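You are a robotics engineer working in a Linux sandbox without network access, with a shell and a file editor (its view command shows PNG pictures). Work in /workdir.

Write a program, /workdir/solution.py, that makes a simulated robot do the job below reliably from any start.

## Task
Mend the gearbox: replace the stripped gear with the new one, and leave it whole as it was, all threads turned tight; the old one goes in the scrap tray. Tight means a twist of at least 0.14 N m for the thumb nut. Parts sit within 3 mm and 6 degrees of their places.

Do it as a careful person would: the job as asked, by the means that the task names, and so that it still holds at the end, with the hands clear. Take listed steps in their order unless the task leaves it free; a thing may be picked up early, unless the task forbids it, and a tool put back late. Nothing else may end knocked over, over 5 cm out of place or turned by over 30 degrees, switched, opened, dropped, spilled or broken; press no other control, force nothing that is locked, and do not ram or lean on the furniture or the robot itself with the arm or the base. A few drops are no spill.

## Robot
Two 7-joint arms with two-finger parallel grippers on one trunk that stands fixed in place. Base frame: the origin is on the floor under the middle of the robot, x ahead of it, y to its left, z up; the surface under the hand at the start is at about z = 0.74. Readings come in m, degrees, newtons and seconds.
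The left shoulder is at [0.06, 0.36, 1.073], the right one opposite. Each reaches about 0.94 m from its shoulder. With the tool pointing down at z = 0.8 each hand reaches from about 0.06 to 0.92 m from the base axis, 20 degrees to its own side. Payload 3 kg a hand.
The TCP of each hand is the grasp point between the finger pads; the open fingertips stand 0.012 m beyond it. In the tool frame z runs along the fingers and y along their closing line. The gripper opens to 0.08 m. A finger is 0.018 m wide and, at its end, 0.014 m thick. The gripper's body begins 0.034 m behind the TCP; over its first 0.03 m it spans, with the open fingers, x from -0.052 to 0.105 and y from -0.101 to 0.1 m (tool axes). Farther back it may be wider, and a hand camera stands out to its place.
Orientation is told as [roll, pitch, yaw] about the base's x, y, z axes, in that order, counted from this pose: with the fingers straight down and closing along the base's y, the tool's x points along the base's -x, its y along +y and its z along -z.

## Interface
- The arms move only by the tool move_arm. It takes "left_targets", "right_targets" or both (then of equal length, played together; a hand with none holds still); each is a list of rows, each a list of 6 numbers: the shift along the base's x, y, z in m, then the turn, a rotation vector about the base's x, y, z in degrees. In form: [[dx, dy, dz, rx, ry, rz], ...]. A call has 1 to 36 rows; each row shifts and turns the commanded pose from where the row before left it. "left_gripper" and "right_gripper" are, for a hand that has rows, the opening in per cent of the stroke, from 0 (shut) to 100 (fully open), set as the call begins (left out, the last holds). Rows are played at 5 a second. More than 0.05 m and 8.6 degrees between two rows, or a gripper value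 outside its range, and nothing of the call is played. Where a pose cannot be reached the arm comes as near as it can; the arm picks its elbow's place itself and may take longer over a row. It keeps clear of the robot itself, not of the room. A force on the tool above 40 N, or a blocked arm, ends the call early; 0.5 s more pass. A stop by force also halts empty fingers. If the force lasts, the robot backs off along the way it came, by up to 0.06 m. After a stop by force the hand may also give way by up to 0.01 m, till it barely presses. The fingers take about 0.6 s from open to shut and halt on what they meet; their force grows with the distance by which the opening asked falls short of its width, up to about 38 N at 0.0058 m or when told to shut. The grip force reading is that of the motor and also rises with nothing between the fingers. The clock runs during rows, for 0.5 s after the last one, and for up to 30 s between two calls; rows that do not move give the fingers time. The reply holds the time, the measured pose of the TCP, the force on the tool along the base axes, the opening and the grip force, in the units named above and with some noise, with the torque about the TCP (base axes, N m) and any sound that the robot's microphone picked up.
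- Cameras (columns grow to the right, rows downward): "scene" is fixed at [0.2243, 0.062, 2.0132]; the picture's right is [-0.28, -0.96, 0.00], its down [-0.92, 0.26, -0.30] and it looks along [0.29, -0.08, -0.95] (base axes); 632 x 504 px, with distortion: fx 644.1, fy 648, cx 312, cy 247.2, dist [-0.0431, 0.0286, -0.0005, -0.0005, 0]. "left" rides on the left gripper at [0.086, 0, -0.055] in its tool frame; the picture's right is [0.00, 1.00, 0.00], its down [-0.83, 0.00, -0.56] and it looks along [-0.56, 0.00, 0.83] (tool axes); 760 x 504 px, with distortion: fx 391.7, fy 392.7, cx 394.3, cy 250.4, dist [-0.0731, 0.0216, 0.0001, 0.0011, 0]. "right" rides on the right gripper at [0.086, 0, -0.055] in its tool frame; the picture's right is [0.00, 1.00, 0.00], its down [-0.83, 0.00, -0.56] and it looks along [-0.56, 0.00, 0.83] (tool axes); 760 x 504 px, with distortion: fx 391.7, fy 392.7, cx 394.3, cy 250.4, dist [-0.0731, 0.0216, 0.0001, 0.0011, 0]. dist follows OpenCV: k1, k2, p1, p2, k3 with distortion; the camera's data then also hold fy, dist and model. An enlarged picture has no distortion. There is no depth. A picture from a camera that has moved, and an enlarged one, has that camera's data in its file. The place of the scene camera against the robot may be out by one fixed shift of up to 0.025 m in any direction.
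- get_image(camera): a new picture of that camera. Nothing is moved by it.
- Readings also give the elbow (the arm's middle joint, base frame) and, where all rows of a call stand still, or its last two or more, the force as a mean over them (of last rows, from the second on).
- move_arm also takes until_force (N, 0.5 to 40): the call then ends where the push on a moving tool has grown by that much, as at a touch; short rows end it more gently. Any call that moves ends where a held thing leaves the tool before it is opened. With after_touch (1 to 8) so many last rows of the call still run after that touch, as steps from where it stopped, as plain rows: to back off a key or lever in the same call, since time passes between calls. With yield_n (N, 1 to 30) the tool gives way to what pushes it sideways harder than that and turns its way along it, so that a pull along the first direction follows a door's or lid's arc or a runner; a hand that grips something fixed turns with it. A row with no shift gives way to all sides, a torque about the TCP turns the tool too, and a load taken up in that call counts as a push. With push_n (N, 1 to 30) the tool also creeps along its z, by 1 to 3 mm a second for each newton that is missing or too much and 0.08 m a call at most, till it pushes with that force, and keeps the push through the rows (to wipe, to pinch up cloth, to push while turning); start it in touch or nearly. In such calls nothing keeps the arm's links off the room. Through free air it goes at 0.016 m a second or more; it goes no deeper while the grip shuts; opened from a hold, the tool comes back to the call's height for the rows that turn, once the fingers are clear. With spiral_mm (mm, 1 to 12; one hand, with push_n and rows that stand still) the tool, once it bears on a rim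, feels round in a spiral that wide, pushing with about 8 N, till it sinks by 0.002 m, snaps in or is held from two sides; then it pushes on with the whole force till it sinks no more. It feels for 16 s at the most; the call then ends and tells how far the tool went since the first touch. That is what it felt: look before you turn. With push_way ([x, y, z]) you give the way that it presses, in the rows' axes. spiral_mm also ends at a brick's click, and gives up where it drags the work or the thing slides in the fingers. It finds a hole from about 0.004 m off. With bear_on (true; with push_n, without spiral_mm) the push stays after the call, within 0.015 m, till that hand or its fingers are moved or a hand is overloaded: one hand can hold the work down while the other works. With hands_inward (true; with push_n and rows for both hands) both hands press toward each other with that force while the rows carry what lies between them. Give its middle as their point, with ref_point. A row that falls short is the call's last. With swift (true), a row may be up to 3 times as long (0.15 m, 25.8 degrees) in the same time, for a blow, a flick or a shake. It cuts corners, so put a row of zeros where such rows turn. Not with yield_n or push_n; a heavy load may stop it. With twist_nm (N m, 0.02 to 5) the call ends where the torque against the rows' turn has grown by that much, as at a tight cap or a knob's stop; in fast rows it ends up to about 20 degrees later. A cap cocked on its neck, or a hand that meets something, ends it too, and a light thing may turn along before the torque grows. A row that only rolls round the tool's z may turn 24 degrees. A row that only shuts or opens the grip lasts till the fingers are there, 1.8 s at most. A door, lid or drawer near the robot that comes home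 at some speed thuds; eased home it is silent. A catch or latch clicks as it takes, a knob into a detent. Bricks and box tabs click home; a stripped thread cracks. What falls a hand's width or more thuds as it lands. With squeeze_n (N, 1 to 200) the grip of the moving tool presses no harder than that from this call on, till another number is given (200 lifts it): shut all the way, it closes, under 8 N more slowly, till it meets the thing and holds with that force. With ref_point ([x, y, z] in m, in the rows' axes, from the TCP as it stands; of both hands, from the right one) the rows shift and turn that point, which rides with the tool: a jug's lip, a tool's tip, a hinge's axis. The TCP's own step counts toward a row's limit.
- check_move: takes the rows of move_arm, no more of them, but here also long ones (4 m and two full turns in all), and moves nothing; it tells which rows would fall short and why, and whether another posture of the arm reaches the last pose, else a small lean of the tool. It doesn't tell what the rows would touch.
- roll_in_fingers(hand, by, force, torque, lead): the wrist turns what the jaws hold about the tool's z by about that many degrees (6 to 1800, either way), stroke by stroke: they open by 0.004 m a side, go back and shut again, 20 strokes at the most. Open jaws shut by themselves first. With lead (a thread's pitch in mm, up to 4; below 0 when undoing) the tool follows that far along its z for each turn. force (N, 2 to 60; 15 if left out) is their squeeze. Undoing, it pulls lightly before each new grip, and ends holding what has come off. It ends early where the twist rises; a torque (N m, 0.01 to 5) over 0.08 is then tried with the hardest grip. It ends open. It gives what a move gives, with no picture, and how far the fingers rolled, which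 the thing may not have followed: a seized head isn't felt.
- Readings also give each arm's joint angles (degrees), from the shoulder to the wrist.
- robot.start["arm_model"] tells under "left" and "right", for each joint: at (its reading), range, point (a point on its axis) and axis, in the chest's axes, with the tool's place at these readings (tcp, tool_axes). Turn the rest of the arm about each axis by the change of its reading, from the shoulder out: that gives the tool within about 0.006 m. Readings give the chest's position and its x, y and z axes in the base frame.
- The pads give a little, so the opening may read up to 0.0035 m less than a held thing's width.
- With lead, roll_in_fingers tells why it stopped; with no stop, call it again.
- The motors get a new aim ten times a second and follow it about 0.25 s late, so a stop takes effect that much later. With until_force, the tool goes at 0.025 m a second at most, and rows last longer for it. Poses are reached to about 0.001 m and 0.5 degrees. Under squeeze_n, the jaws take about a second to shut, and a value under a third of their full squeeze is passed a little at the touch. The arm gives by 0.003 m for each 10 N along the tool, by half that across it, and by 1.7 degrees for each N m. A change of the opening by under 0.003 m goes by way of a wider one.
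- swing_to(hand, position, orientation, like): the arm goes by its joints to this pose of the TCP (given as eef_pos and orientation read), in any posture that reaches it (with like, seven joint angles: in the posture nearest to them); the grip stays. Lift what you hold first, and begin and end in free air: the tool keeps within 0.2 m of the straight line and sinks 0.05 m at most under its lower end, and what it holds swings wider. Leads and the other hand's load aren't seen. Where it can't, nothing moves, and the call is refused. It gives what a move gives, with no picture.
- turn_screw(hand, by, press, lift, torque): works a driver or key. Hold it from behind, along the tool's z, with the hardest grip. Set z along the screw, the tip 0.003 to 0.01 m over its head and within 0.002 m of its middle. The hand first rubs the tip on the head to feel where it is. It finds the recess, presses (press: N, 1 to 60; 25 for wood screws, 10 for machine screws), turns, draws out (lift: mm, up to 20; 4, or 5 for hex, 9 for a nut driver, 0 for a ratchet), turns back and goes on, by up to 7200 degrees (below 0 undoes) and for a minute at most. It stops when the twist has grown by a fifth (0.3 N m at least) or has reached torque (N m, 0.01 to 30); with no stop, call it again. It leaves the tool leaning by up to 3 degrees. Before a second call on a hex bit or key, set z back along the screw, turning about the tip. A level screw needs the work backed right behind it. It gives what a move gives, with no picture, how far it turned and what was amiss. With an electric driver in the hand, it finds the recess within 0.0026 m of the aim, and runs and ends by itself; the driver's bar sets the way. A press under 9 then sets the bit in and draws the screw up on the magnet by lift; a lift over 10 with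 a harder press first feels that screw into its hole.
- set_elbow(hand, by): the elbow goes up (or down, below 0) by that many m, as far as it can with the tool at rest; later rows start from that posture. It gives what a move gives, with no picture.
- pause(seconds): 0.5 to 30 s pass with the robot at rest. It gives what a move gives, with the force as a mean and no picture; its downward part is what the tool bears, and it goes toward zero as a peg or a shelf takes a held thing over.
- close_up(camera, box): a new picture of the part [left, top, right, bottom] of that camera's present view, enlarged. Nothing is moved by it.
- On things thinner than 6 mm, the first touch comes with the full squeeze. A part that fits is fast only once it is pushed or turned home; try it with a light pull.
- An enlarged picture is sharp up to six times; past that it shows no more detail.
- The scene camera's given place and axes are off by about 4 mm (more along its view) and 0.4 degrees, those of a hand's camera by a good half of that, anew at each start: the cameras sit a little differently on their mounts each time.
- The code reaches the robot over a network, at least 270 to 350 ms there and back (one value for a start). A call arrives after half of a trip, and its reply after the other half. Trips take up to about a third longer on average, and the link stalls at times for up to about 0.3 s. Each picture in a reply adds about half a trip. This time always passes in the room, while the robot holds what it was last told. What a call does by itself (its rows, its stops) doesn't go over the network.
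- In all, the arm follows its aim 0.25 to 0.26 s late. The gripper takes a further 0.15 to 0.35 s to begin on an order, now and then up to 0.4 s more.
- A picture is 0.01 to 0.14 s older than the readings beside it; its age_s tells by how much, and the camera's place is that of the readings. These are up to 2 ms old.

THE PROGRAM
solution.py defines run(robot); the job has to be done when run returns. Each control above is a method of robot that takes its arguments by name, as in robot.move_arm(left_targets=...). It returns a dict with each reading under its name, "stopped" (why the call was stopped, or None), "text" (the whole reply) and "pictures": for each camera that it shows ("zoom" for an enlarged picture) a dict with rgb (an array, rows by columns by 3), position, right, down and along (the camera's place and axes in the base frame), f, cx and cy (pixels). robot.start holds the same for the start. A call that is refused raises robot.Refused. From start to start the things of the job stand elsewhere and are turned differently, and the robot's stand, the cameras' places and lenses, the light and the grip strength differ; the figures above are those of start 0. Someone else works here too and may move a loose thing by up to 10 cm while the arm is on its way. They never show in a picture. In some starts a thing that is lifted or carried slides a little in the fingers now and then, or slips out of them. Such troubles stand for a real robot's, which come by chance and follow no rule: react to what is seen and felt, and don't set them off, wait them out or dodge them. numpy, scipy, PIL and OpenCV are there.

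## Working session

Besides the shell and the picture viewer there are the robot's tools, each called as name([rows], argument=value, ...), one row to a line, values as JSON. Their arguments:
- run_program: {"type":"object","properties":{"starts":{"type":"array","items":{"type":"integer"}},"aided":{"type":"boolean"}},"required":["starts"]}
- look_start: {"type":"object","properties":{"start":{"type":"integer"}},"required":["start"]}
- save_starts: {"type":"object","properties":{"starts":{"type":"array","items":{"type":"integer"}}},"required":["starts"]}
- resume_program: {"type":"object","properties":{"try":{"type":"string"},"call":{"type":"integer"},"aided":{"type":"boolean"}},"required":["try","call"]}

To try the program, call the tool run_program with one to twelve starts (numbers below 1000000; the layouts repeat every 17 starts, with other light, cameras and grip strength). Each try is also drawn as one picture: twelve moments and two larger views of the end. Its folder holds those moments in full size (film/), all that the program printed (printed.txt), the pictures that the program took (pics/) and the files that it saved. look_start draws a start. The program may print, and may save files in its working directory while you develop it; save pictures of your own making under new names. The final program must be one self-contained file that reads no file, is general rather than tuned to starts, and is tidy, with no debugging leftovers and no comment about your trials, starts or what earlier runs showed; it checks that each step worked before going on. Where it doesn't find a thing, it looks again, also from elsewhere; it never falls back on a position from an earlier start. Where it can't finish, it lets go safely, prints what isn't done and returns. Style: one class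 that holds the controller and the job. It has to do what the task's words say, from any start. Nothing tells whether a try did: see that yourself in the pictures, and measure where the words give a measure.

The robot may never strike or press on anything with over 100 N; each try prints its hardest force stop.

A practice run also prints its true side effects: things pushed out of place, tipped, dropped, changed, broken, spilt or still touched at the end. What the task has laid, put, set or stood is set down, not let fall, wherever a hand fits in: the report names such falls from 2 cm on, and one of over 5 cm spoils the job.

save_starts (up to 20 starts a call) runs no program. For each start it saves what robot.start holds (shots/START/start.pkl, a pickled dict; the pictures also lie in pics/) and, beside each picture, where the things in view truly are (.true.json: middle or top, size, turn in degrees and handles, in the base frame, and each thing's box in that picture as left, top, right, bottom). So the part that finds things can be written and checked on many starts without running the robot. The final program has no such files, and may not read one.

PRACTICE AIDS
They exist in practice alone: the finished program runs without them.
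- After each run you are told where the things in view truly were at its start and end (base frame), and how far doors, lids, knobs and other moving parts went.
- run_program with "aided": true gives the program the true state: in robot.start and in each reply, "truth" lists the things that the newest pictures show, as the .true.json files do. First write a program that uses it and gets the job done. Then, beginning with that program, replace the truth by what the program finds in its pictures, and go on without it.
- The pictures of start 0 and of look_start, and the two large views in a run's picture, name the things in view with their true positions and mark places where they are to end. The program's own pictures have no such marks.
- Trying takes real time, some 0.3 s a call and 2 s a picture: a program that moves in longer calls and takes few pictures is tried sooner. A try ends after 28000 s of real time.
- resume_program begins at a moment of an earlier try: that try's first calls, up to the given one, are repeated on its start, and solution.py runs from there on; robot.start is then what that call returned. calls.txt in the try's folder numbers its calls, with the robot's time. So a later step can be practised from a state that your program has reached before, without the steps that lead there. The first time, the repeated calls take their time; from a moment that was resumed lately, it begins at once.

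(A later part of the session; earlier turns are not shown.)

```bash
cd /workdir && sed -n 720,1097p src/c_job.py
```

```text
        self.release('lost' if self.askew or gap < -6 * MM else place)
        if self.askew:
            self.go(backed(self.tcp(), 0.025), step=0.01)
        self.rise()

    def use_hand_for(self, part, target):
        """Work with a hand that reaches the part and, if there is one, its target too."""
        grip_at = part.pose[:3, 3] + UP * part.form.grip
        hand, spare = self.best_hand(grip_at, target + UP * part.form.grip)
        self.use(hand if spare > 0 else self.best_hand(grip_at)[0])

    def pick_up(self, part, target):
        """Find a loose part and grip it."""
        self.use_hand_for(part, target)
        if part.place == 'table':
            self.locate(part)
            self.use_hand_for(part, target)
        plan = self.plan_grip(part, part.pose)
        goal, yaw = plan.pose, heading(plan.pose)
        if part.place == 'astray' or plan.cost > CRAMPED or not np.allclose(goal, self.over(part, part.pose, yaw), atol=1 * MM):
            return self.rescue(part)
        view = self.hover(part, goal)
        pose, share = settle(view, part.form, raised(part.pose, self.table), 4 * MM)
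        log('refine', part.name, share, (pose - part.pose)[:2, 3] * 1e3)  #DEV
        if share < 0.35:
            raise RuntimeError(f'the {part.name} is no longer under the hand')
        if part.form is HORN:
            pose, _ = horn_dots(view, pose)
            log('dots', _)  #DEV
        if part.form is BRIDGE:
            yaw += wrap(heading(pose) - yaw, 180)
        part.pose = pose
        part.tried.append(goal)
        self.straddle(self.over(part, pose, yaw))
        self.take(part)

    # ------------------------------------------------------------ parts that lie awkwardly

    def best_plan(self, planner):
        """Plan with each hand, and go on with the one whose plan costs less; returns that plan."""
        working, plans = self.hand, {}
        for hand in HANDS:
            self.hand = hand
            plans[hand] = planner()
        self.hand = working
        self.use(min(HANDS, key=lambda hand: plans[hand].cost + 20 * (hand != working)))
        return plans[self.hand]

    def rescue(self, part):
        """Grip a part however it lies, feeling the way in, and lift it out; if it lies too cramped, drag it clear."""
        plan, part.place = self.best_plan(lambda: self.plan_grip(part, part.pose)), 'lost'
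        if plan.cost > CRAMPED and self.drag(part):
            return
        if plan.cost >= BARRED:
            raise LookupError(f'the {part.name} lies out of reach')
        goal, jaws = plan.pose, plan.pose[:3, 1]
        part.tried.append(goal)
        near = shifted(goal, 0.02 * (UP - jaws[2] * jaws))
        self.travel(raised(near, self.table + TRAVEL_HEIGHT), plan.opening)
        if not self.feel(near[2, 3], 4, 4.5 * MM):
            self.go(near)
            self.nudge((goal - self.tcp())[:3, 3], 3)
        if np.linalg.norm((goal - self.tcp())[:3, 3]) > 4 * MM:
            raise RuntimeError('the hand met something on its way down')
        self.take(part, plan.opening - PLAY)
        if self.feel(self.table + TRAVEL_HEIGHT + 0.03, 15, 4.5 * MM):
            self.release('lost')
            part.tried.append(goal)
            raise RuntimeError(f'the {part.name} is caught')

    def way_out(self, part):
        """The level shift, along a free path, to where a hand has room and reach to grip a part from straight above."""
        points, middle = carry(part.pose, hull(part.form)), carry(part.pose, part.form.middle)
        shifts = ring(1, 0, np.arange(16) * np.pi / 8)[:, None] * np.arange(15, 180, 15)[:, None] * MM
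        moved, foot = points + shifts[:, :, None], points[:, 2].min() - self.table + 6 * MM
        blocked = (self.relief(part, moved, -1.5 * MM) > foot) | ~self.on_map(self.bare, moved)
        shifts, yaws = shifts.reshape(-1, 3), heading(part.pose) + np.arange(0, 360, 180 if part.form is BRIDGE else 45)
        reach = np.max([self.spare_reach(hand, middle + shifts) for hand in HANDS], axis=0)
        crowding = [min(self.crowding(part, tool_pose(middle + shift + UP * 8 * MM, yaw), 2 * part.form.radius + PLAY) for yaw in yaws)
                    for shift in shifts]
        costs = 2e4 * (np.cumsum(blocked.mean(-1), axis=1).ravel() + np.maximum(0.03 - reach, 0)) + crowding
        return shifts[np.argmin(costs + 500 * np.linalg.norm(shifts, axis=1))]

    def drag(self, part):
        """Draw a part toward the open, the shut fingertips pressed lightly on its top; returns whether there was room."""
        points = carry(part.pose, hull(part.form))
        top = points[points[:, 2] > points[:, 2].max() - 1.5 * MM].mean(0)
        options = np.array(list(product(range(0, 360, 10), PITCHES, (-7, 0, 7), (-11, 0, 11), along_bar(part.form))))
        options = options[(options[:, 1] == 0) | (options[:, 2] == -7 * np.sign(options[:, 1]))]
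        axes = turn('ZY', options[:, :2]) @ TOOL_DOWN
        touches = np.c_[options[:, 2:4] * MM, np.full(len(options), FINGERTIP)]
        places = top + options[:, 4:] * MM * part.pose[:3, 0] - np.einsum('nij,nj->ni', axes, touches)
        costs, working = np.abs(options[:, 1:]) @ [0.5, 2, 1, 0.3], self.hand
        for shift in self.way_out(part) * [[1], [0.5], [0.25]]:
            plan = self.best_plan(lambda: self.roomiest(part, places, axes, np.zeros(len(places)), costs, shift))
            if plan.cost < CRAMPED:
                break
        else:
            self.use(working)
            return False
        goal, count = plan.pose, int(np.linalg.norm(shift) / (2.5 * MM))
        log('drag', part.name, shift @ self.box[:3, :3] * 1e3)  #DEV
        part.tried = [goal]
        self.travel(raised(goal, self.table + TRAVEL_HEIGHT), 1 * MM)
        if not self.feel(goal[2, 3] + 0.01, 4, 4.5 * MM):
            self.go(shifted(goal, UP * 0.008))
            self.feel(goal[2, 3] - 4 * MM, 2, 2 * MM)
        if abs(self.tcp()[2, 3] - goal[2, 3]) > 5 * MM:
            raise RuntimeError('the hand met something on its way down')
        self.move([[*shift / count, 0, 0, 0]] * count + [[0] * 6] * 2, push_n=4, push_way=[0, 0, -1])
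        self.feel(self.tcp()[2, 3] + 0.01, 10)
        part.pose = shifted(part.pose, shift)
        self.rise()
        return True

    def turn_over(self, part):
        """Pass a part that is held upside down to the other hand, which takes it by its top."""
        giver, taker, side, across = self.hand, HANDS[self.hand == 'left'], self.side, self.box[:3, 1]
        meeting = np.array([np.clip((self.box[:2, 3] @ across[:2] - 0.15) / across[0], 0.42, 0.66), 0.0, self.table + 0.23])
        stands = {taker: tool_pose(meeting + [0, 0.2 * side, 0], -90 * side), giver: tool_pose(meeting - [0, 0.05 * side, 0], 0)}
        self.travel(stands[giver])
        self.go(frame(meeting, turn('x', 90 * side) @ TOOL_DOWN @ swivel(self.grasp[:3, 2], UP)))
        goal = frame(carry(self.tcp() @ self.grasp, UP * part.form.grip), turn('x', -90 * side) @ stands[taker][:3, :3])
        self.held, self.hand, keeper = None, taker, giver
        try:
            self.travel(stands[taker], part.form.width + PLAY)
            self.go(backed(goal, 0.08), backed(goal, 0.03), step=0.015)
            self.nudge((goal - self.tcp())[:3, 3], 3)
            dev_handover(self, goal)  #DEV
            self.shut(part)
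            self.hand, keeper, self.grasp = giver, taker, frame(UP * part.form.grip, TOOL_DOWN)
        except RuntimeError as trouble:
            print(trouble)
        empty = self.hand
        self.spread()
        for hand, stand in stands.items():
            self.hand = hand
            self.move(self.rows_to([backed(self.tcp(), 0.06)] * (hand == taker) + [stand], 0.02))
        self.hand = empty
        try:
            self.rest()
        finally:
            self.hand, self.held = keeper, part
        self.unwind()

    # ------------------------------------------------------------ taking apart

    def take_off(self, part, target):
        """Grip a part on the gearbox and draw it off its pin."""
        self.use_hand_for(part, target)
        part.pose = shifted(self.box @ part.seat, UP * part.gap)
        goal = self.over(part, part.pose, heading(self.box) + 90 + 90 * self.side)
        view = self.hover(part, goal)
        if part.form is HORN:
            dots, _ = horn_dots(view, frame(part.pose[:3, 3], turn('z', self.horn_turn)))
            log('dots', _, wrap(heading(dots) - self.horn_turn))  #DEV
            part.pose = frame(part.pose[:3, 3], dots[:3, :3])
        self.straddle(goal)
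        if part.form is NUT:
            self.unscrew(part)
        else:
            self.take(part)
            clear = self.table + part.tip + part.form.grip + 5 * MM
            for _ in range(4):
                if not self.feel(clear, 20 if part.form is HORN else 10, 4 * MM):
                    break
                self.steady(raised(goal, self.tcp()[2, 3]))
            else:
                raise RuntimeError(f'the {part.name} does not come off')

    def wind(self, nut, goal, spin):
        """With open fingers, turn the wrist to this spin and centre the hand on the nut again."""
        self.move([[0, 0, goal[2, 3] + 3 * MM - self.tcp()[2, 3], 0, 0, 0]], nut.form.width + 12 * MM)
        self.roll(spin - self.spin(), rise=0.0)
        goal = tool_pose(goal[:3, 3], heading(self.tcp()))
        self.go(goal)
        self.steady(goal, 1.2 * MM)

    def unscrew(self, nut):
        """Turn the nut stroke by stroke till a light pull lifts it."""
        seat, stride = self.box @ nut.seat, THREAD_PITCH * 2 * SPIN_LIMIT / 360
        for _ in range(20):
            self.wind(nut, self.over(nut, shifted(seat, UP * 0.8 * nut.gap), 0.0), -SPIN_LIMIT)
            self.shut(nut, 38)
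            self.roll(2 * SPIN_LIMIT)
            nut.place, nut.gap = 'pin', min(nut.gap + stride, THREAD_LENGTH)
            if nut.gap < THREAD_LENGTH:
                continue
            nut.pose = shifted(seat, UP * (THREAD_LENGTH + 0.5 * MM))
            self.take(nut)
            if not self.nudge(UP * 6 * MM, 5, 1.5 * MM):
                return
            self.held = None
        raise RuntimeError(f'the {nut.name} does not come off')

    # ------------------------------------------------------------ putting together

    def aim(self, part):
        """The tool pose that puts the held part upright on its seat."""
        seat = self.box @ part.seat
        yaw = heading(self.box) + 90 + 90 * self.side
        offset = heading(self.tcp() @ self.grasp) - heading(self.tcp())
        if part.form is BRIDGE:
            yaw = heading(seat) - offset
        if part.form is NUT:
            yaw += SPIN_LIMIT - self.spin(seat[:3, 3], yaw)
        if part.form is HORN:
            yaws = self.horn_turn - offset + 360 / HORN_DOTS * np.array([0, 1, -1, 2, -2])
            yaw = yaws[np.argmax(np.abs(self.spin(seat[:3, 3], yaws)) < SPIN_LIMIT)]
        return frame(seat[:3, 3], turn('z', yaw + offset)) @ np.linalg.inv(self.grasp)

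    def thread_on(self, part, rest_at):
        """Lower the held part over its pin till it is rest_at above its seat; returns the tool pose for the seat."""
        entry = part.tip - part.seat[2, 3]
        self.convey(self.aim(part))
        self.measure_grasp()
        goal = self.aim(part)
        self.steady(shifted(goal, UP * (entry + 4 * MM)), 0.4 * MM)
        for attempt in range(5):
            self.feel(goal[2, 3] + rest_at - 2.5 * MM, 5)
            gap = self.tcp()[2, 3] - goal[2, 3]
            log('thread_on', part.name, attempt, gap * 1e3, (self.tcp() - goal)[:2, 3] * 1e3)  #DEV
            if gap < rest_at + 2 * MM:
                return goal
            if gap > entry - (5 if part.form is BRIDGE else 2.5) * MM or attempt % 2:
                self.move(np.zeros((3, 6)), push_n=8, spiral_mm=4, push_way=[0, 0, -1])
            else:
                swing = 1.0 if part.form is BRIDGE else 6.0
                self.move([[0, 0, 0, 0, 0, swing * way] for way in (1, 1, 1, -1, -1, -1, -1, -1, -1, 1, 1, 1)],
                          push_n=5, push_way=[0, 0, -1])
        if gap > entry - 3 * MM:
            raise RuntimeError(f'the {part.name} does not go onto its pin')
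        return goal

    def put_on(self, part):
        """Put the held part on its seat and make it fast."""
        if part.form is NUT:
            self.screw_down(part, self.thread_on(part, THREAD_LENGTH))
        else:
            goal = self.thread_on(part, 5 * MM if part.form is HORN else 0.0)
            if part.form is HORN:
                self.feel(goal[2, 3] - 6 * MM, 14, 1.5 * MM)
            self.release('pin')
        self.press_home(part)

    def press_home(self, part):
        """Press on the part's top with the fingertips, and feel from their height whether it is on its seat."""
        seat, (top, opening) = self.box @ part.seat, part.form.press
        level = seat[2, 3] + top + FINGERTIP
        above = max(level, self.tcp()[2, 3] - part.form.grip + part.form.height + FINGERTIP) + 8 * MM
        goal = tool_pose([*seat[:2, 3], above], heading(self.tcp()))
        leeway = (4.5 if DISC[0] * MM == part.form.radius else 2.8) * MM
        for _ in range(2):
            self.go(goal, step=0.015)
            self.set_fingers(opening)
            self.steady(goal, 1 * MM)
            self.feel(level - 7 * MM, 14 if part.form is HORN else 4, 2 * MM)
            gap = self.tcp()[2, 3] - level
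            log('press_home', part.name, gap * 1e3)  #DEV
            home = -2.8 * MM < gap < leeway and self.read('grip_force') < 5
            if home:
                break
        if self.read('grip_force') >= 5:
            self.spread()
        self.rise()
        part.gap, part.pose, part.place = 0.0, seat, 'seat' if home else 'lost'
        if not home:
            raise RuntimeError(f'the {part.name} is not on its seat')

    def screw_down(self, nut, goal):
        """Run the nut down its stud and turn it tight."""
        self.move(np.zeros((2, 6)), push_n=3, push_way=[0, 0, -1])
        self.held, nut.place, nut.pose = None, 'pin', self.box @ nut.seat
        goal = self.over(nut, nut.pose, 0.0)
        for _ in range(16):
            stiff = self.roll(-SPIN_LIMIT - self.spin(), twist_nm=0.15) or self.read('torque')[2] > 0.1
            if self.spin() < 70 - SPIN_LIMIT:
                self.wind(nut, goal, SPIN_LIMIT - 80 * bool(stiff))
                self.shut(nut, 38)
            if stiff and self.tighten() > TIGHT_ENOUGH:
                return self.spread()
        raise RuntimeError(f'the {nut.name} does not turn tight')

    def tighten(self):
        """Turn on in small steps till the twist is enough; returns the most that two steps running have shown."""
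        most, last = 0.0, 0.0
        for _ in range(16):
            self.roll(-4.0)
            torque = self.read('torque')[2]
            most, last = max(most, (last + torque) / 2), torque
            if most > TIGHT_AIM:
                break
        log('tighten', most)  #DEV
        return most

    # ------------------------------------------------------------ the job

    def step_toward(self, part, place):
        """One step that brings the part nearer to its place, 'table', 'tray' or 'seat', or a look if it is there."""
        if self.held is not part:
            if part.place == place:
                return {'table': self.locate, 'tray': self.check_tray, 'seat': self.check_seat}[place](part)
            if part.place == 'lost':
                return self.search(part)
            if place == 'tray':
                self.locate_tray()
            target = (self.tray if place == 'tray' else self.box @ part.seat)[:3, 3]
            self.take_off(part, target) if part.place in ('seat', 'pin') else self.pick_up(part, target)
        if not self.held:
            return None
        if passable(part.form, -self.grasp[:3, 2]):
            self.turn_over(part)
        if place == 'tray' and self.spare_reach(self.hand, self.tray[:3, 3] + UP * part.form.grip) > 0.005:
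            self.lay(self.laying_pose(carry(self.tray, [UP * TRAY_FLOOR]), lambda _: [0.0]), 'tray')
            return self.check_tray(part)
        if place == 'seat' and not self.askew:
            goal = self.aim(part)
            if self.spare_reach(self.hand, goal[:3, 3]) > 0 and abs(self.spin(goal[:3, 3], heading(goal))) < SPIN_LIMIT + 5:
                return self.put_on(part)
        return self.lay(self.free_spot([self.hand] if place == 'table' else HANDS), 'table')

    def attempt(self, step, *arguments):
        """Take a step; returns whether it went well, and else opens empty fingers a little and draws the hand up."""
        try:
            step(*arguments)
            return True
        except RuntimeError as trouble:
            print(f'{trouble}; trying again')
            log('TROUBLE', trouble)  #DEV
        with suppress(RuntimeError):
            if not self.held:
                self.spread(10 * MM)
            self.rise()
        return False

    def bring(self, part, place):
        for _ in range(MOST_STEPS):
            log('==', part.name, part.place, '->', place)  #DEV
            if self.attempt(self.step_toward, part, place) and part.place == place and not self.held:
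                return
        raise LookupError(f'the {part.name} could not be brought to the {place}')

    def wind_up(self):
        """Set down what is still held, and take the hand out of the way."""
        with suppress(Exception):
            if self.held:
                self.lay(self.free_spot([self.hand]), 'table')
        with suppress(Exception):
            if self.held:
                self.feel(self.table, 3)
                self.release('lost')
        with suppress(Exception):
            self.rest()

    def mend(self):
        """Take the gearbox apart, scrap the old gear, build up with the new one, and look the work over."""
        *others, old_gear, new_gear = self.parts
        steps = [(part, 'table') for part in others] + [(old_gear, 'tray')]
        steps += [(part, 'seat') for part in [new_gear] + others[::-1]]
        steps += [(part, 'seat') for part in others[:3]] + [(old_gear, 'tray')]
        try:
            if not any(self.attempt(self.survey) for _ in range(3)):
                raise LookupError('the bench could not be surveyed')
            while steps:
                self.bring(*steps[0])
                steps.pop(0)
            print('The gearbox is mended.')
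        except Exception as trouble:
            log(traceback.format_exc())  #DEV
            print(f'Stopped: {trouble}. Not done or not confirmed:',
                  ', '.join(dict.fromkeys(f'{part.name} to the {place}' for part, place in steps)))
        self.wind_up()


def run(robot):
    robot = dev_wrap(robot)  #DEV
    Mender(robot).mend()
    dev_end(robot)  #DEV
```

```bash
cd /workdir && ls runs/031_start15 runs/031_start16; grep -n -B14 -A6 'passed its limit' runs/031_start15/log.txt | cut -c1-220 | head -60; echo ------; grep -n 'refine sleeve\|locate sleeve\|TROUBLE\|^drag\|DROP' runs/031_start16/log.txt | cut -c1-200 | head -60
```

```text
runs/031_start15:
calls.txt
ctx.pkl
film.png
log.txt
map.pkl
map_survey.png
printed.txt
solution.py
v0004.jpg
v0008.jpg
v0011.jpg
v0014.jpg
v0017.jpg
v0026.jpg
v0029.jpg
v0032.jpg
v0035.jpg
v0038.jpg
v0045.jpg
v0056.jpg
v0108.jpg
v0111.jpg
v0114.jpg
v0117.jpg
v0121.jpg
v0175.jpg
v0186.jpg
v0189.jpg
v0192.jpg
v0195.jpg
v0198.jpg
v0201.jpg
v0204.jpg
v0207.jpg
v0217.jpg
v0220.jpg
v0223.jpg
v0226.jpg
v0236.jpg
v0239.jpg
v0242.jpg
v0245.jpg
v0256.jpg
v0259.jpg
v0262.jpg
v0265.jpg
v0280.jpg
v0283.jpg
v0286.jpg
v0289.jpg
v0304.jpg
v0307.jpg
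v0310.jpg
v0313.jpg
v0316.jpg
v0330.jpg
v0333.jpg
v0336.jpg
v0339.jpg
v0342.jpg
v0345.jpg
v0348.jpg
v0351.jpg
v0354.jpg
v0365.jpg
v0368.jpg
v0371.jpg
v0374.jpg
v0377.jpg
v0380.jpg
v0383.jpg
v0386.jpg
v0399.jpg
v0402.jpg
v0405.jpg
v0408.jpg
v0426.jpg
v0429.jpg
v0432.jpg
v0435.jpg
v0438.jpg
v0450.jpg
v0453.jpg
v0467.jpg
v0470.jpg
v0473.jpg
v0485.jpg
v0488.jpg
v0491.jpg
v0494.jpg
v0497.jpg
v0500.jpg
v0503.jpg
v0506.jpg
v0517.jpg
v0520.jpg
v0523.jpg
v0526.jpg
v0529.jpg
v0532.jpg
v0546.jpg
v0549.jpg
v0552.jpg
v0555.jpg
v0558.jpg
v0561.jpg
v0564.jpg
v0567.jpg
v0579.jpg
v0582.jpg
v0585.jpg
v0588.jpg
v0602.jpg
v0613.jpg
v0616.jpg
v0619.jpg
v0622.jpg
v0625.jpg
v0628.jpg
v0636.jpg
v0651.jpg
v0654.jpg
v0662.jpg
v0676.jpg
v0679.jpg
v0693.jpg
v0696.jpg
v0699.jpg
v0702.jpg
v0705.jpg
v0715.jpg
v0727.jpg
v0730.jpg
v0743.jpg
v0746.jpg
v0749.jpg
v0752.jpg
v0755.jpg
v0759.jpg
v0762.jpg
v0765.jpg
v0768.jpg
v0772.jpg
v0775.jpg
v0778.jpg
v0784.jpg
v0787.jpg
v0790.jpg
v0793.jpg
v0806.jpg
v0821.jpg
v0825.jpg
v0828.jpg
v0831.jpg
v0834.jpg
v0837.jpg
v0841.jpg
v0850.jpg
v0863.jpg
v0866.jpg
v0873.jpg
v0887.jpg
v0890.jpg
v0897.jpg
v0960.jpg
v0963.jpg
v0969.jpg
v1028.jpg
v1031.jpg
v1034.jpg
v1037.jpg
v1047.jpg
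v1062.jpg
v1065.jpg
v1070.jpg
v1074.jpg

runs/031_start16:
calls.txt
ctx.pkl
film.png
log.txt
map.pkl
map_survey.png
printed.txt
solution.py
v0005.jpg
v0009.jpg
v0012.jpg
v0015.jpg
v0018.jpg
v0027.jpg
v0031.jpg
v0034.jpg
v0037.jpg
v0040.jpg
v0048.jpg
v0061.jpg
v0118.jpg
v0174.jpg
v0186.jpg
v0189.jpg
v0192.jpg
v0195.jpg
v0199.jpg
v0210.jpg
v0213.jpg
v0216.jpg
v0219.jpg
v0222.jpg
v0225.jpg
v0228.jpg
v0231.jpg
v0245.jpg
v0248.jpg
v0251.jpg
v0254.jpg
v0257.jpg
v0271.jpg
v0274.jpg
v0277.jpg
v0280.jpg
v0295.jpg
v0298.jpg
v0301.jpg
v0304.jpg
v0309.jpg
v0320.jpg
v0323.jpg
v0326.jpg
v0329.jpg
v0332.jpg
v0335.jpg
v0345.jpg
v0348.jpg
v0351.jpg
v0354.jpg
v0357.jpg
v0361.jpg
v0364.jpg
v0367.jpg
v0370.jpg
v0373.jpg
v0376.jpg
v0390.jpg
v0393.jpg
v0396.jpg
v0404.jpg
v0416.jpg
v0426.jpg
v0429.jpg
v0432.jpg
v0435.jpg
v0438.jpg
v0442.jpg
v0447.jpg
v0451.jpg
v0457.jpg
v0461.jpg
v0467.jpg
v0470.jpg
v0476.jpg
v0479.jpg
v0484.jpg
v0487.jpg
v0496.jpg
v0509.jpg
v0512.jpg
v0523.jpg
v0526.jpg
v0529.jpg
v0532.jpg
v0535.jpg
v0538.jpg
v0541.jpg
v0544.jpg
v0559.jpg
v0562.jpg
v0565.jpg
v0568.jpg
v0571.jpg
v0574.jpg
v0584.jpg
v0598.jpg
v0601.jpg
v0612.jpg
v0615.jpg
v0618.jpg
v0621.jpg
v0625.jpg
v0628.jpg
v0631.jpg
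v0634.jpg
v0637.jpg
v0640.jpg
v0647.jpg
v0659.jpg
v0670.jpg
v0673.jpg
v0676.jpg
v0679.jpg
v0682.jpg
v0693.jpg
v0696.jpg
v0699.jpg
v0702.jpg
v0705.jpg
v0717.jpg
v0720.jpg
v0723.jpg
v0726.jpg
v0729.jpg
v0739.jpg
v0742.jpg
v0745.jpg
v0748.jpg
v0751.jpg
v0761.jpg
v0764.jpg
v0767.jpg
v0770.jpg
v0773.jpg
v0785.jpg
v0788.jpg
v0791.jpg
v0794.jpg
v0797.jpg
v0807.jpg
v0810.jpg
v0813.jpg
v0816.jpg
v0819.jpg
v0835.jpg
v0838.jpg
v0841.jpg
v0844.jpg
533-  385 1062.1 r0 seconds=0.5 [  62.2 -170.7  157.3] y-35.3 j72 F[0 1 0] T0.0 w79.7 g0 
534-  386 look ['find_near'] offset [-0.37 -0.87 -0.5 ]
535-FOUND 386 blue gear merit 0.84 at [  70.67 -144.52   11.84] tilt 144.94 | true None None
536-== blue gear astray -> table
537-roomiest blue gear 129.51 124.66 lean 0.00 spin 129.72
538-plan blue gear [110   0   0   0   0] lift 0.00 width 50.42 down [ 0.26 -0.51 -0.82] left 134.67
539-roomiest blue gear 127.71 122.87 lean 0.00 spin 40.00
540-plan blue gear [110   0   0   0   0] lift 0.00 width 50.42 down [ 0.26 -0.51 -0.82] left 134.67
541-roomiest blue gear 129.51 124.66 lean 0.00 spin 129.72
542-plan blue gear [110   0   0   0   0] lift 0.00 width 50.42 down [ 0.26 -0.51 -0.82] left 134.67
543-  387 1084.5 r2 gripper=80.5 squeeze=200 [  72.8 -148.2  140.9] y-50.2 j84 F[0 1 0] T-0.01 w64.5 g0 
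544-  388 1089.9 r23 until=4 [  71.6 -148.5   39.4] y-50.2 j88 F[1 0 0] T0.04 w64.5 g0 
545-  389 1090.9 r1  [  72.8 -147.8   39.5] y-50.2 j87 F[0 0 0] T0.05 w64.5 g0 
546-  390 1093.1 r7 until=3 [  71.9 -147.5   19.7] y-50.2 j88 F[0 0 0] T-0.02 w64.5 g0 
547:  391 1094.8 r1 gripper=0 squeeze=30 [  70.6 -146.2   26. ] y-50.2 j88 F[ 0 -2  6] T-0.04 w26.3 g29 row 1 (right hand): F passed its limit at 40 N (the readings are from after the stop); the commanded pose is now the
548-  392 1096.4 r1 gripper=80.6 squeeze=200 [  71.8 -146.9   25.8] y-50.2 j88 F[0 1 1] T0.0 w65.1 g0 
549-  393 1098.0 r1 gripper=0 squeeze=30 [  71.2 -145.9   35.6] y-50.1 j88 F[ 3 -3 21] T0.03 w16.9 g33 
550-TROUBLE the fingers did not close on the blue gear
551-  394 1100.5 r1 gripper=33.6 squeeze=200 [  70.  -144.6   43. ] y-50.1 j87 F[1 0 9] T0.0 w27.3 g0 
552-  395 1102.0 r4  [  71.  -145.8  122.6] y-50.1 j85 F[0 0 0] T0.0 w27.4 g0 
553-  396 1103.0 r1  [  70.1 -144.7  141.5] y-50.1 j84 F[ 0  0 -1] T0.0 w27.4 g0 
------
245:DROP bridge [ -0.52 -62.83  87.7 ]
246:TROUBLE let fall
282:DROP output gear [ 60.84   1.38 138.41]
283:TROUBLE let fall
367:DROP blue gear [ -0.68 -48.99 107.21]
368:TROUBLE let fall
439:DROP sleeve [-39.89  27.84 105.5 ]
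440:TROUBLE let fall
474:DROP stripped gear [-44.39  -1.1  118.  ]
475:TROUBLE let fall
598:locate sleeve 0 0.01 0.42 [-0.04 -0.05]
607:drag sleeve [-44.33   7.73   0.  ]
635:locate sleeve 0 0.01 0.83 [0.12 0.05]
642:refine sleeve 0.22 [ 0.61 -3.16]
643:TROUBLE the sleeve is no longer under the hand
652:locate sleeve 0 0.01 0.79 [-0.27  0.04]
659:refine sleeve 0.26 [ 2.27 -1.79]
660:TROUBLE the sleeve is no longer under the hand
670:locate sleeve 0 0.01 0.81 [ 0.07 -0.08]
677:refine sleeve 0.27 [ 0.49 -2.76]
678:TROUBLE the sleeve is no longer under the hand
688:locate sleeve 0 0.01 0.82 [ 0.13 -0.07]
694:refine sleeve 0.19 [ 0.56 -2.68]
695:TROUBLE the sleeve is no longer under the hand
705:locate sleeve 0 0.01 0.76 [-0.1   0.34]
711:refine sleeve 0.32 [ 0.48 -0.35]
712:TROUBLE the sleeve is no longer under the hand
721:locate sleeve 0 0.01 0.72 [ 0.15 -0.11]
727:refine sleeve 0.35 [-0.15 -0.03]
786:DROP blue gear [ -1.49 -60.53  74.8 ]
787:TROUBLE let fall
927:TROUBLE the output gear slipped out of the fingers
1017:drag bridge [-14.64  -3.27   0.  ]
1056:drag bridge [-14.78   2.55   0.  ]
1095:drag bridge [-14.78   2.58   0.  ]
1133:drag bridge [-12.27  -8.63   0.  ]
1172:TROUBLE the hand met something on its way down
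1205:drag bridge [-14.78   2.58   0.  ]
1244:drag bridge [-12.27  -8.63   0.  ]
```

```bash
cd /workdir && sed -n 1,300p src/b_vision.py
```

```text
# ---------------------------------------------------------------- pictures

def make_view(picture, mount=np.eye(4)):
    """A picture in logarithmic colours, with its camera's pose corrected by the mount's error."""
    axes = Rotation.from_matrix(np.array([picture['right'], picture['down'], picture['along']]).T).as_matrix()
    given = frame(picture['position'], axes)
    image = np.log(picture['rgb'].astype(np.float32) + 10)
    dist = picture.get('dist')
    lens = np.array([[picture['f'], 0, picture['cx']], [0, picture.get('fy', picture['f']), picture['cy']], [0, 0, 1]])
    return Record(given=given, pose=given @ mount, lens=lens, dist=np.zeros(5) if dist is None else np.array(dist),
                  image=image, blurred={}, fields={}, blind=np.zeros(image.shape[:2], bool))


def project(view, points, pose=None):
    pose = view.pose if pose is None else pose
    x, y, depth = np.tensordot(pose[:3, :3].T, points - pose[:3, 3], (1, -1))
    depth = np.maximum(depth, np.maximum(np.abs(x) + np.abs(y), 1e-3) / 3)
    x, y = x / depth, y / depth
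    k1, k2, p1, p2, k3 = view.dist
    rr = x * x + y * y
    gain = 1 + rr * (k1 + rr * (k2 + rr * k3))
    x, y = x * gain + 2 * p1 * x * y + p2 * (rr + 2 * x * x), y * gain + p1 * (rr + 2 * y * y) + 2 * p2 * x * y
    return np.stack([view.lens[0, 0] * x + view.lens[0, 2], view.lens[1, 1] * y + view.lens[1, 2]], -1)


def cast(view, pixels, z):
    """Where the rays of these pixels meet the level z."""
    flat = cv2.undistortPoints(np.asarray(pixels, float).reshape(-1, 1, 2), view.lens, view.dist).reshape(-1, 2)
    rays = np.c_[flat, np.ones(len(flat))] @ view.pose[:3, :3].T
    eye = view.pose[:3, 3]
    return eye + rays * ((z - eye[2]) / np.minimum(rays[:, 2], -1e-3))[:, None]


def pixels_per_metre(view, point):
    return view.lens[0, 0] / max((point - view.pose[:3, 3]) @ view.pose[:3, 2], 0.03)


def smoothed(view, sigma):
    sigma = round(2 ** (round(2 * np.log2(max(sigma, 0.7))) / 2), 2)
    if sigma not in view.blurred:
        view.blurred[sigma] = cv2.GaussianBlur(view.image, (0, 0), sigma)
    return view.blurred[sigma], sigma


def sample(image, pixels):
    count = pixels.size // 2
    rows = np.zeros(((count // 1024 + 1) * 1024, 2), np.float32)
    rows[:count] = pixels.reshape(-1, 2)
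    values = cv2.remap(image, rows.reshape(-1, 1024, 2), None, cv2.INTER_LINEAR, borderMode=cv2.BORDER_REPLICATE)
    return values.reshape(len(rows), -1)[:count].reshape(pixels.shape[:-1] + image.shape[2:])


def in_sight(view, pixels):
    height, width = view.blind.shape
    x, y = np.rint(pixels[..., 0]).astype(int), np.rint(pixels[..., 1]).astype(int)
    inside = (x > 2) & (x < width - 3) & (y > 2) & (y < height - 3)
    return inside & ~view.blind[np.clip(y, 0, height - 1), np.clip(x, 0, width - 1)]


def table_colour(view):
    """The picture's usual near-grey colour, which is that of the table."""
    colours = view.image[::6, ::6][~view.blind[::6, ::6]]
    grey = np.ptp(colours, axis=1) < 0.3
    return np.median(colours[grey] if grey.mean() > 0.1 else colours, axis=0)


def likeness(view, colour):
    """For each pixel, from 0 to 1: how well its difference from the table's colour fits a colour's name."""
    step = smoothed(view, 0.7)[0] - table_colour(view)
    red, blue, light = step[..., 0] - step[..., 1], step[..., 2] - step[..., 1], step.mean(-1)
    tint = np.hypot(red, blue)
    margins = {'yellow': (-blue - 0.45, red - 0.02, 0.7 - red), 'red': (red - 0.6,),
               'blue': (blue - red - 0.45, blue - 0.1), 'green': (-red - 0.2, -blue - 0.15),
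               'brown': (red - 0.15, -blue - 0.15), 'black': (-light - 0.25, 0.4 - tint),
               'white': (light, 0.35 - tint), 'grey': (0.35 - tint,)}[colour]
    return (np.clip(np.min(margins, axis=0) / 0.2 + 0.5, 0, 1) * ~view.blind).astype(np.float32)


# ---------------------------------------------------------------- outlines of parts

def hidden(form, points, eye):
    """Which points the form hides from the eye, all in the form's frame."""
    ray = eye - points + 1e-9

    def passage(axis, low, high):
        ends = (np.array([[low], [high]]) - points[:, axis]) / ray[:, axis]
        return np.maximum(ends.min(0), 0.004), ends.max(0)

    if form.block is not None:
        length, width = form.block[:2] - 0.2 * MM
        spans = np.array([passage(0, -length, length), passage(1, -width, width), passage(2, 0, form.height)])
        return spans[:, 0].max(0) < spans[:, 1].min(0)
    covered = np.zeros(len(points), bool)
    nearest = -(points * ray)[:, :2].sum(1) / (ray * ray)[:, :2].sum(1)
    for radius, z0, z1, _ in form.drums:
        enter, leave = passage(2, z0, z1)
        at = points + ray * np.clip(nearest, enter, leave)[:, None]
        covered |= (enter < leave) & (np.hypot(at[:, 0], at[:, 1]) < radius - 0.2 * MM)
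    return covered


def sharp_edges(form):
    """Points on the form's edges, their tangents, and the kind of edge."""
    edges = []

    def circle(radius, z, kind='sharp', u=0.0):
        angles = np.linspace(0, 2 * np.pi, int(np.clip(radius / MM * 4, 20, 48)), endpoint=False)
        edges.extend(zip(ring(radius, z, angles) + [u, 0, 0], ring(1, 0, angles + np.pi / 2), [kind] * len(angles)))

    for radius, z0, z1, kind in form.drums:
        for z in (z0, z1):
            if not any(wider > radius and foot <= z <= top for wider, foot, top, _ in form.drums):
                circle(radius, z, kind)
    for u, radius, z in form.bores:
        circle(radius, z, u=u)
    if form.block is not None:
        length, width, height = form.block
        for side, z in product((-1, 1), (0, height)):
            edges += [([u, side * width, z], [1, 0, 0], 'sharp') for u in np.linspace(-length, length, 34)[1:-1]]
            edges += [([side * length, v, z], [0, 1, 0], 'sharp') for v in np.linspace(-width, width, 14)[1:-1]]
    return [np.array(column) for column in zip(*edges)]


def outline(view, form, pose, others=(), stripes=2):
    """The form's edges and flanks that the camera sees: points and tangents in the form's frame, and which are toothed.

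    A faint edge counts only where it stands out against something else.  The others are (form, pose) in the way.
    With more than two stripes, lines of shading between the flanks count too.
    """
    eye = (view.pose - pose)[:3, 3] @ pose[:3, :3]
    form.edges = form.edges or sharp_edges(form)
    pieces = [form.edges]
    for radius, z0, z1, kind in form.drums:
        spread = np.arccos(min(radius / max(np.hypot(eye[0], eye[1]), 1e-6), 1.0))
        if kind != 'toothed' and spread > 0.5 and z1 - z0 > 4 * MM:
            flanks = ring(radius, z0, np.arctan2(eye[1], eye[0]) + np.linspace(-spread, spread, stripes))
            flanks = np.vstack([flanks + UP * z for z in np.linspace(0, z1 - z0, 6)[1:-1]])
            pieces.append((flanks, [UP] * len(flanks), [kind] * len(flanks)))
    points, tangents, kinds = (np.concatenate(column) for column in zip(*pieces))
    keep = ~hidden(form, points, eye)
    if 'faint' in kinds:
        keep &= (kinds != 'faint') | ~hidden(form, points, 2 * points - eye)
    for other, at in others:
        inverse = np.linalg.inv(at)
        keep &= ~hidden(other, carry(inverse @ pose, points), carry(inverse, view.pose[:3, 3]))
    return points[keep], tangents[keep], kinds[keep] == 'toothed'


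def across(view, points, tangents):
    """Pixels of edge points, and the unit normals of the edges in the picture."""
    pixels = project(view, points)
    along = project(view, points + tangents * 0.2 * MM) - pixels
    along /= np.maximum(np.linalg.norm(along, axis=-1, keepdims=True), 1e-9)
    return pixels, np.stack([along[:, 1], -along[:, 0]], -1)


def edge_steps(view, pixels, normals, toothed, scale, blur):
    """The colour step across the edge at each pixel (..., edge point, 2)."""
    steps = np.zeros(pixels.shape[:-1], np.float32)
    for group, width in ((~toothed, blur), (toothed, max(blur, 1.1 * MM))):
        if group.any():
            image, sigma = smoothed(view, width * scale)
            at, off = pixels[..., group, :], normals[group] * sigma
            steps[..., group] = np.linalg.norm(sample(image, at + off) - sample(image, at - off), axis=-1)
    return steps


def match(view, form, pose, shifts, blur, others=(), contrast=0.15, teeth=1.0):
    """For each shift of the pose: how well the picture shows the form's edges there, from 0 to 1.

    An edge of this contrast counts half, and teeth is the weight of toothed edges.
    """
    points, tangents, toothed = outline(view, form, pose, others)
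    if len(points) < 12:
        return np.zeros(len(shifts))
    points = carry(pose, points)
    _, normals = across(view, points, tangents @ pose[:3, :3].T)
    weights, scores = np.where(toothed, teeth, 1.0), []
    for first in range(0, len(shifts), 2000):
        pixels = project(view, points + shifts[first:first + 2000, None])
        steps = edge_steps(view, pixels, normals, toothed, pixels_per_metre(view, pose[:3, 3]), blur)
        seen = in_sight(view, pixels) * weights
        scores.append((seen * steps ** 2 / (steps ** 2 + contrast ** 2)).sum(1) / np.maximum(seen.sum(1), 0.6 * weights.sum()))
    return np.concatenate(scores)


def nearest_edges(view, form, pose, nudged, reach, others):
    """A row for each point of the outline in sight.

    It holds the pixels to the nearest edge, that edge's weight, the pixels searched, and the pixels that the point
    goes toward the edge in each of the nudged poses.
    """
    points, tangents, toothed = outline(view, form, pose, others)
    pixels, normals = across(view, carry(pose, points), tangents @ pose[:3, :3].T)
    seen, scale = in_sight(view, pixels), pixels_per_metre(view, pose[:3, 3])
    if not seen.any():
        return np.zeros((0, 3 + len(nudged)))
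    points, toothed, pixels, normals = points[seen], toothed[seen], pixels[seen], normals[seen]
    span = np.where(toothed, max(reach, 1.6 * MM), max(reach, 1.5 / scale)) * scale
    grid = np.linspace(-1, 1, 21)
    steps = edge_steps(view, pixels + grid[:, None, None] * (normals * span[:, None]), normals, toothed, scale, 0.25 * MM)
    peaks = (steps[1:-1] >= steps[:-2]) & (steps[1:-1] > steps[2:])
    merit = peaks * np.minimum(steps[1:-1], 0.4) * (1 - 0.6 * grid[1:-1, None] ** 2)
    best, index = merit.argmax(0) + 1, np.arange(len(points))
    before, top, after = steps[best - 1, index], steps[best, index], steps[best + 1, index]
    offset = (grid[best] + 0.05 * np.clip((after - before) / (2 * top - before - after + 1e-9), -1, 1)) * span
    weight = (merit.max(0) > 0) * top ** 2 / (top ** 2 + 0.1 ** 2)
    return np.column_stack([offset, weight, span,
                            *[((project(view, carry(other, points)) - pixels) * normals).sum(1) for other in nudged]])


def fit(views, form, pose, spread, start, others=()):
    """Fit the outline to the pictures' edges, first within start of it.

    The form's middle is expected to shift, and its axes to turn (degrees), by the six values of spread or less.
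    Returns the fitted pose and, for each point of its outline, how well it lies on an edge, from 0 to 1.
    """
    def moved(x):
        turned = Rotation.from_rotvec((x * spread)[3:], degrees=True).as_matrix() @ pose[:3, :3]
        return about_middle(form, carry(pose, form.middle) + (x * spread)[:3], turned)

    x = np.zeros(6)
    for reach in np.geomspace(start, 0.7 * MM, 5):
        nudged = [moved(x + nudge) for nudge in 0.01 * np.eye(6)]
        rows = np.vstack([nearest_edges(view, form, moved(x), nudged, reach, others) for view in views])
        if len(rows) < 12:
            return pose, np.zeros(1)
        (offset, weight, span), slope, change = rows[:, :3].T, rows[:, 3:] * 100, np.zeros(6)
        for _ in range(4):
            miss = (offset - slope @ change) / (0.4 * span)
            trust = weight / (1 + miss ** 2) ** 2 / (0.8 * span) ** 2
            change = np.linalg.solve(slope.T @ (slope * trust[:, None]) + np.eye(6), slope.T @ (trust * offset) - x)
        x = x + change
    return moved(x), weight * (np.abs(offset - slope @ change) < 0.55 * span)


def settle(view, form, pose, reach):
    """The level shift within reach that fits best; returns the pose and the share of its outline on edges."""
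    shifts = grid_of_shifts(reach, 0.75 * MM)
    pose = shifted(pose, shifts[match(view, form, pose, shifts, 0.5 * MM).argmax()])
    yaw, start = (0.0, 1.2 * MM) if form.block is None else (3.0, 3 * MM)
    pose, support = fit([view], form, pose, np.array([3 * MM, 3 * MM, 0, 0, 0, yaw]), start)
    return pose, support.mean()


def horn_dots(view, pose):
    """Centre the horn on its ring of dots; returns its pose, turned so that x meets the nearest dot, and their contrast."""
    angles = np.linspace(0, 2 * np.pi, 10 * HORN_DOTS, endpoint=False)
    light = smoothed(view, 0.4 * MM * pixels_per_metre(view, pose[:3, 3]))[0][..., 1].copy()
    wave = np.exp(1j * HORN_DOTS * angles)
    for reach, step in ((2.0 * MM, 0.4 * MM), (0.4 * MM, 0.08 * MM)):
        shifts = grid_of_shifts(reach, step)
        beat = -sample(light, project(view, carry(pose, ring(HORN_DOT_RING, HORN.height, angles)) + shifts[:, None])) @ wave
        best = np.abs(beat).argmax()
        pose = shifted(pose, shifts[best])
    phase = np.degrees(np.angle(beat[best])) / HORN_DOTS
    return pose @ frame([0, 0, 0], turn('z', phase)), 2 * np.abs(beat[best]) / len(angles)


# ---------------------------------------------------------------- finding things

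def find_gearbox(view, table):
    """The gearbox frame, from two nuts and a horn in a row on a red bar; None if the picture has no such row."""
    _, _, stats, centres = cv2.connectedComponentsWithStats((likeness(view, 'yellow') > 0.5).astype(np.uint8))
    spots = cast(view, centres[1:], table + 0.085) if len(centres) > 1 else np.zeros((0, 3))
    sizes = np.array([2 * np.sqrt(area / np.pi) / pixels_per_metre(view, spot) for spot, area in zip(spots, stats[1:, 4])])
    spots = spots[(sizes > 0.012) & (sizes < 0.06)]
    red, best, best_merit = likeness(view, 'red'), None, 0.35
    for first in spots:
        for last in spots:
            length = np.linalg.norm(last - first)
            if abs(length - 2 * POST) > 0.02:
                continue
            along = (last - first) / length
            box = frame([*(first + last)[:2] / 2, table], turn('z', np.degrees(np.arctan2(along[1], along[0]))))
            miss = np.linalg.norm(spots - carry(box, [SHAFT, 0, 0.085]), axis=1).min()
            bar = carry(box, np.linspace([-0.075, 0, 0.076], [0.005, 0, 0.076], 20))
            merit = sample(red, project(view, bar)).mean() - miss / 0.03 - abs(length - 2 * POST) / 0.06
            if merit > best_merit:
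                best, best_merit = box, merit
    return best


def patches(view, colour, z):
    """Each patch of a colour, laid on the level z: the frame of the rectangle round it, its length and its width."""
    mask = cv2.morphologyEx((likeness(view, colour) > 0.5).astype(np.uint8), cv2.MORPH_CLOSE, np.ones((5, 5), np.uint8))
    for contour in cv2.findContours(mask, cv2.RETR_EXTERNAL, cv2.CHAIN_APPROX_NONE)[0]:
        if cv2.contourArea(contour) > 60:
            middle, (length, width), angle = cv2.minAreaRect(cast(view, contour, z)[:, :2].astype(np.float32))
            yield frame([*middle, z], turn('z', angle + 90 * (width > length))), max(length, width), min(length, width)


def find_tray(view, table):
    """The frame of the scrap tray, on the table; None unless the picture shows all of it."""
    for pose, length, width in patches(view, 'green', table + TRAY_RIM / 2):
        ray = pose[:3, 3] - view.pose[:3, 3]
        walls = TRAY_RIM * np.abs(ray @ pose[:3, :2]) / -ray[2]
        rim = carry(pose, lattice(np.array([-0.48, 0.48]) * length, np.array([-0.48, 0.48]) * width, 0.01))
        if np.abs([length, width] - walls - TRAY_SIZE).max() < 0.012 and in_sight(view, project(view, rim)).mean() > 0.97:
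            return raised(pose, table)
```

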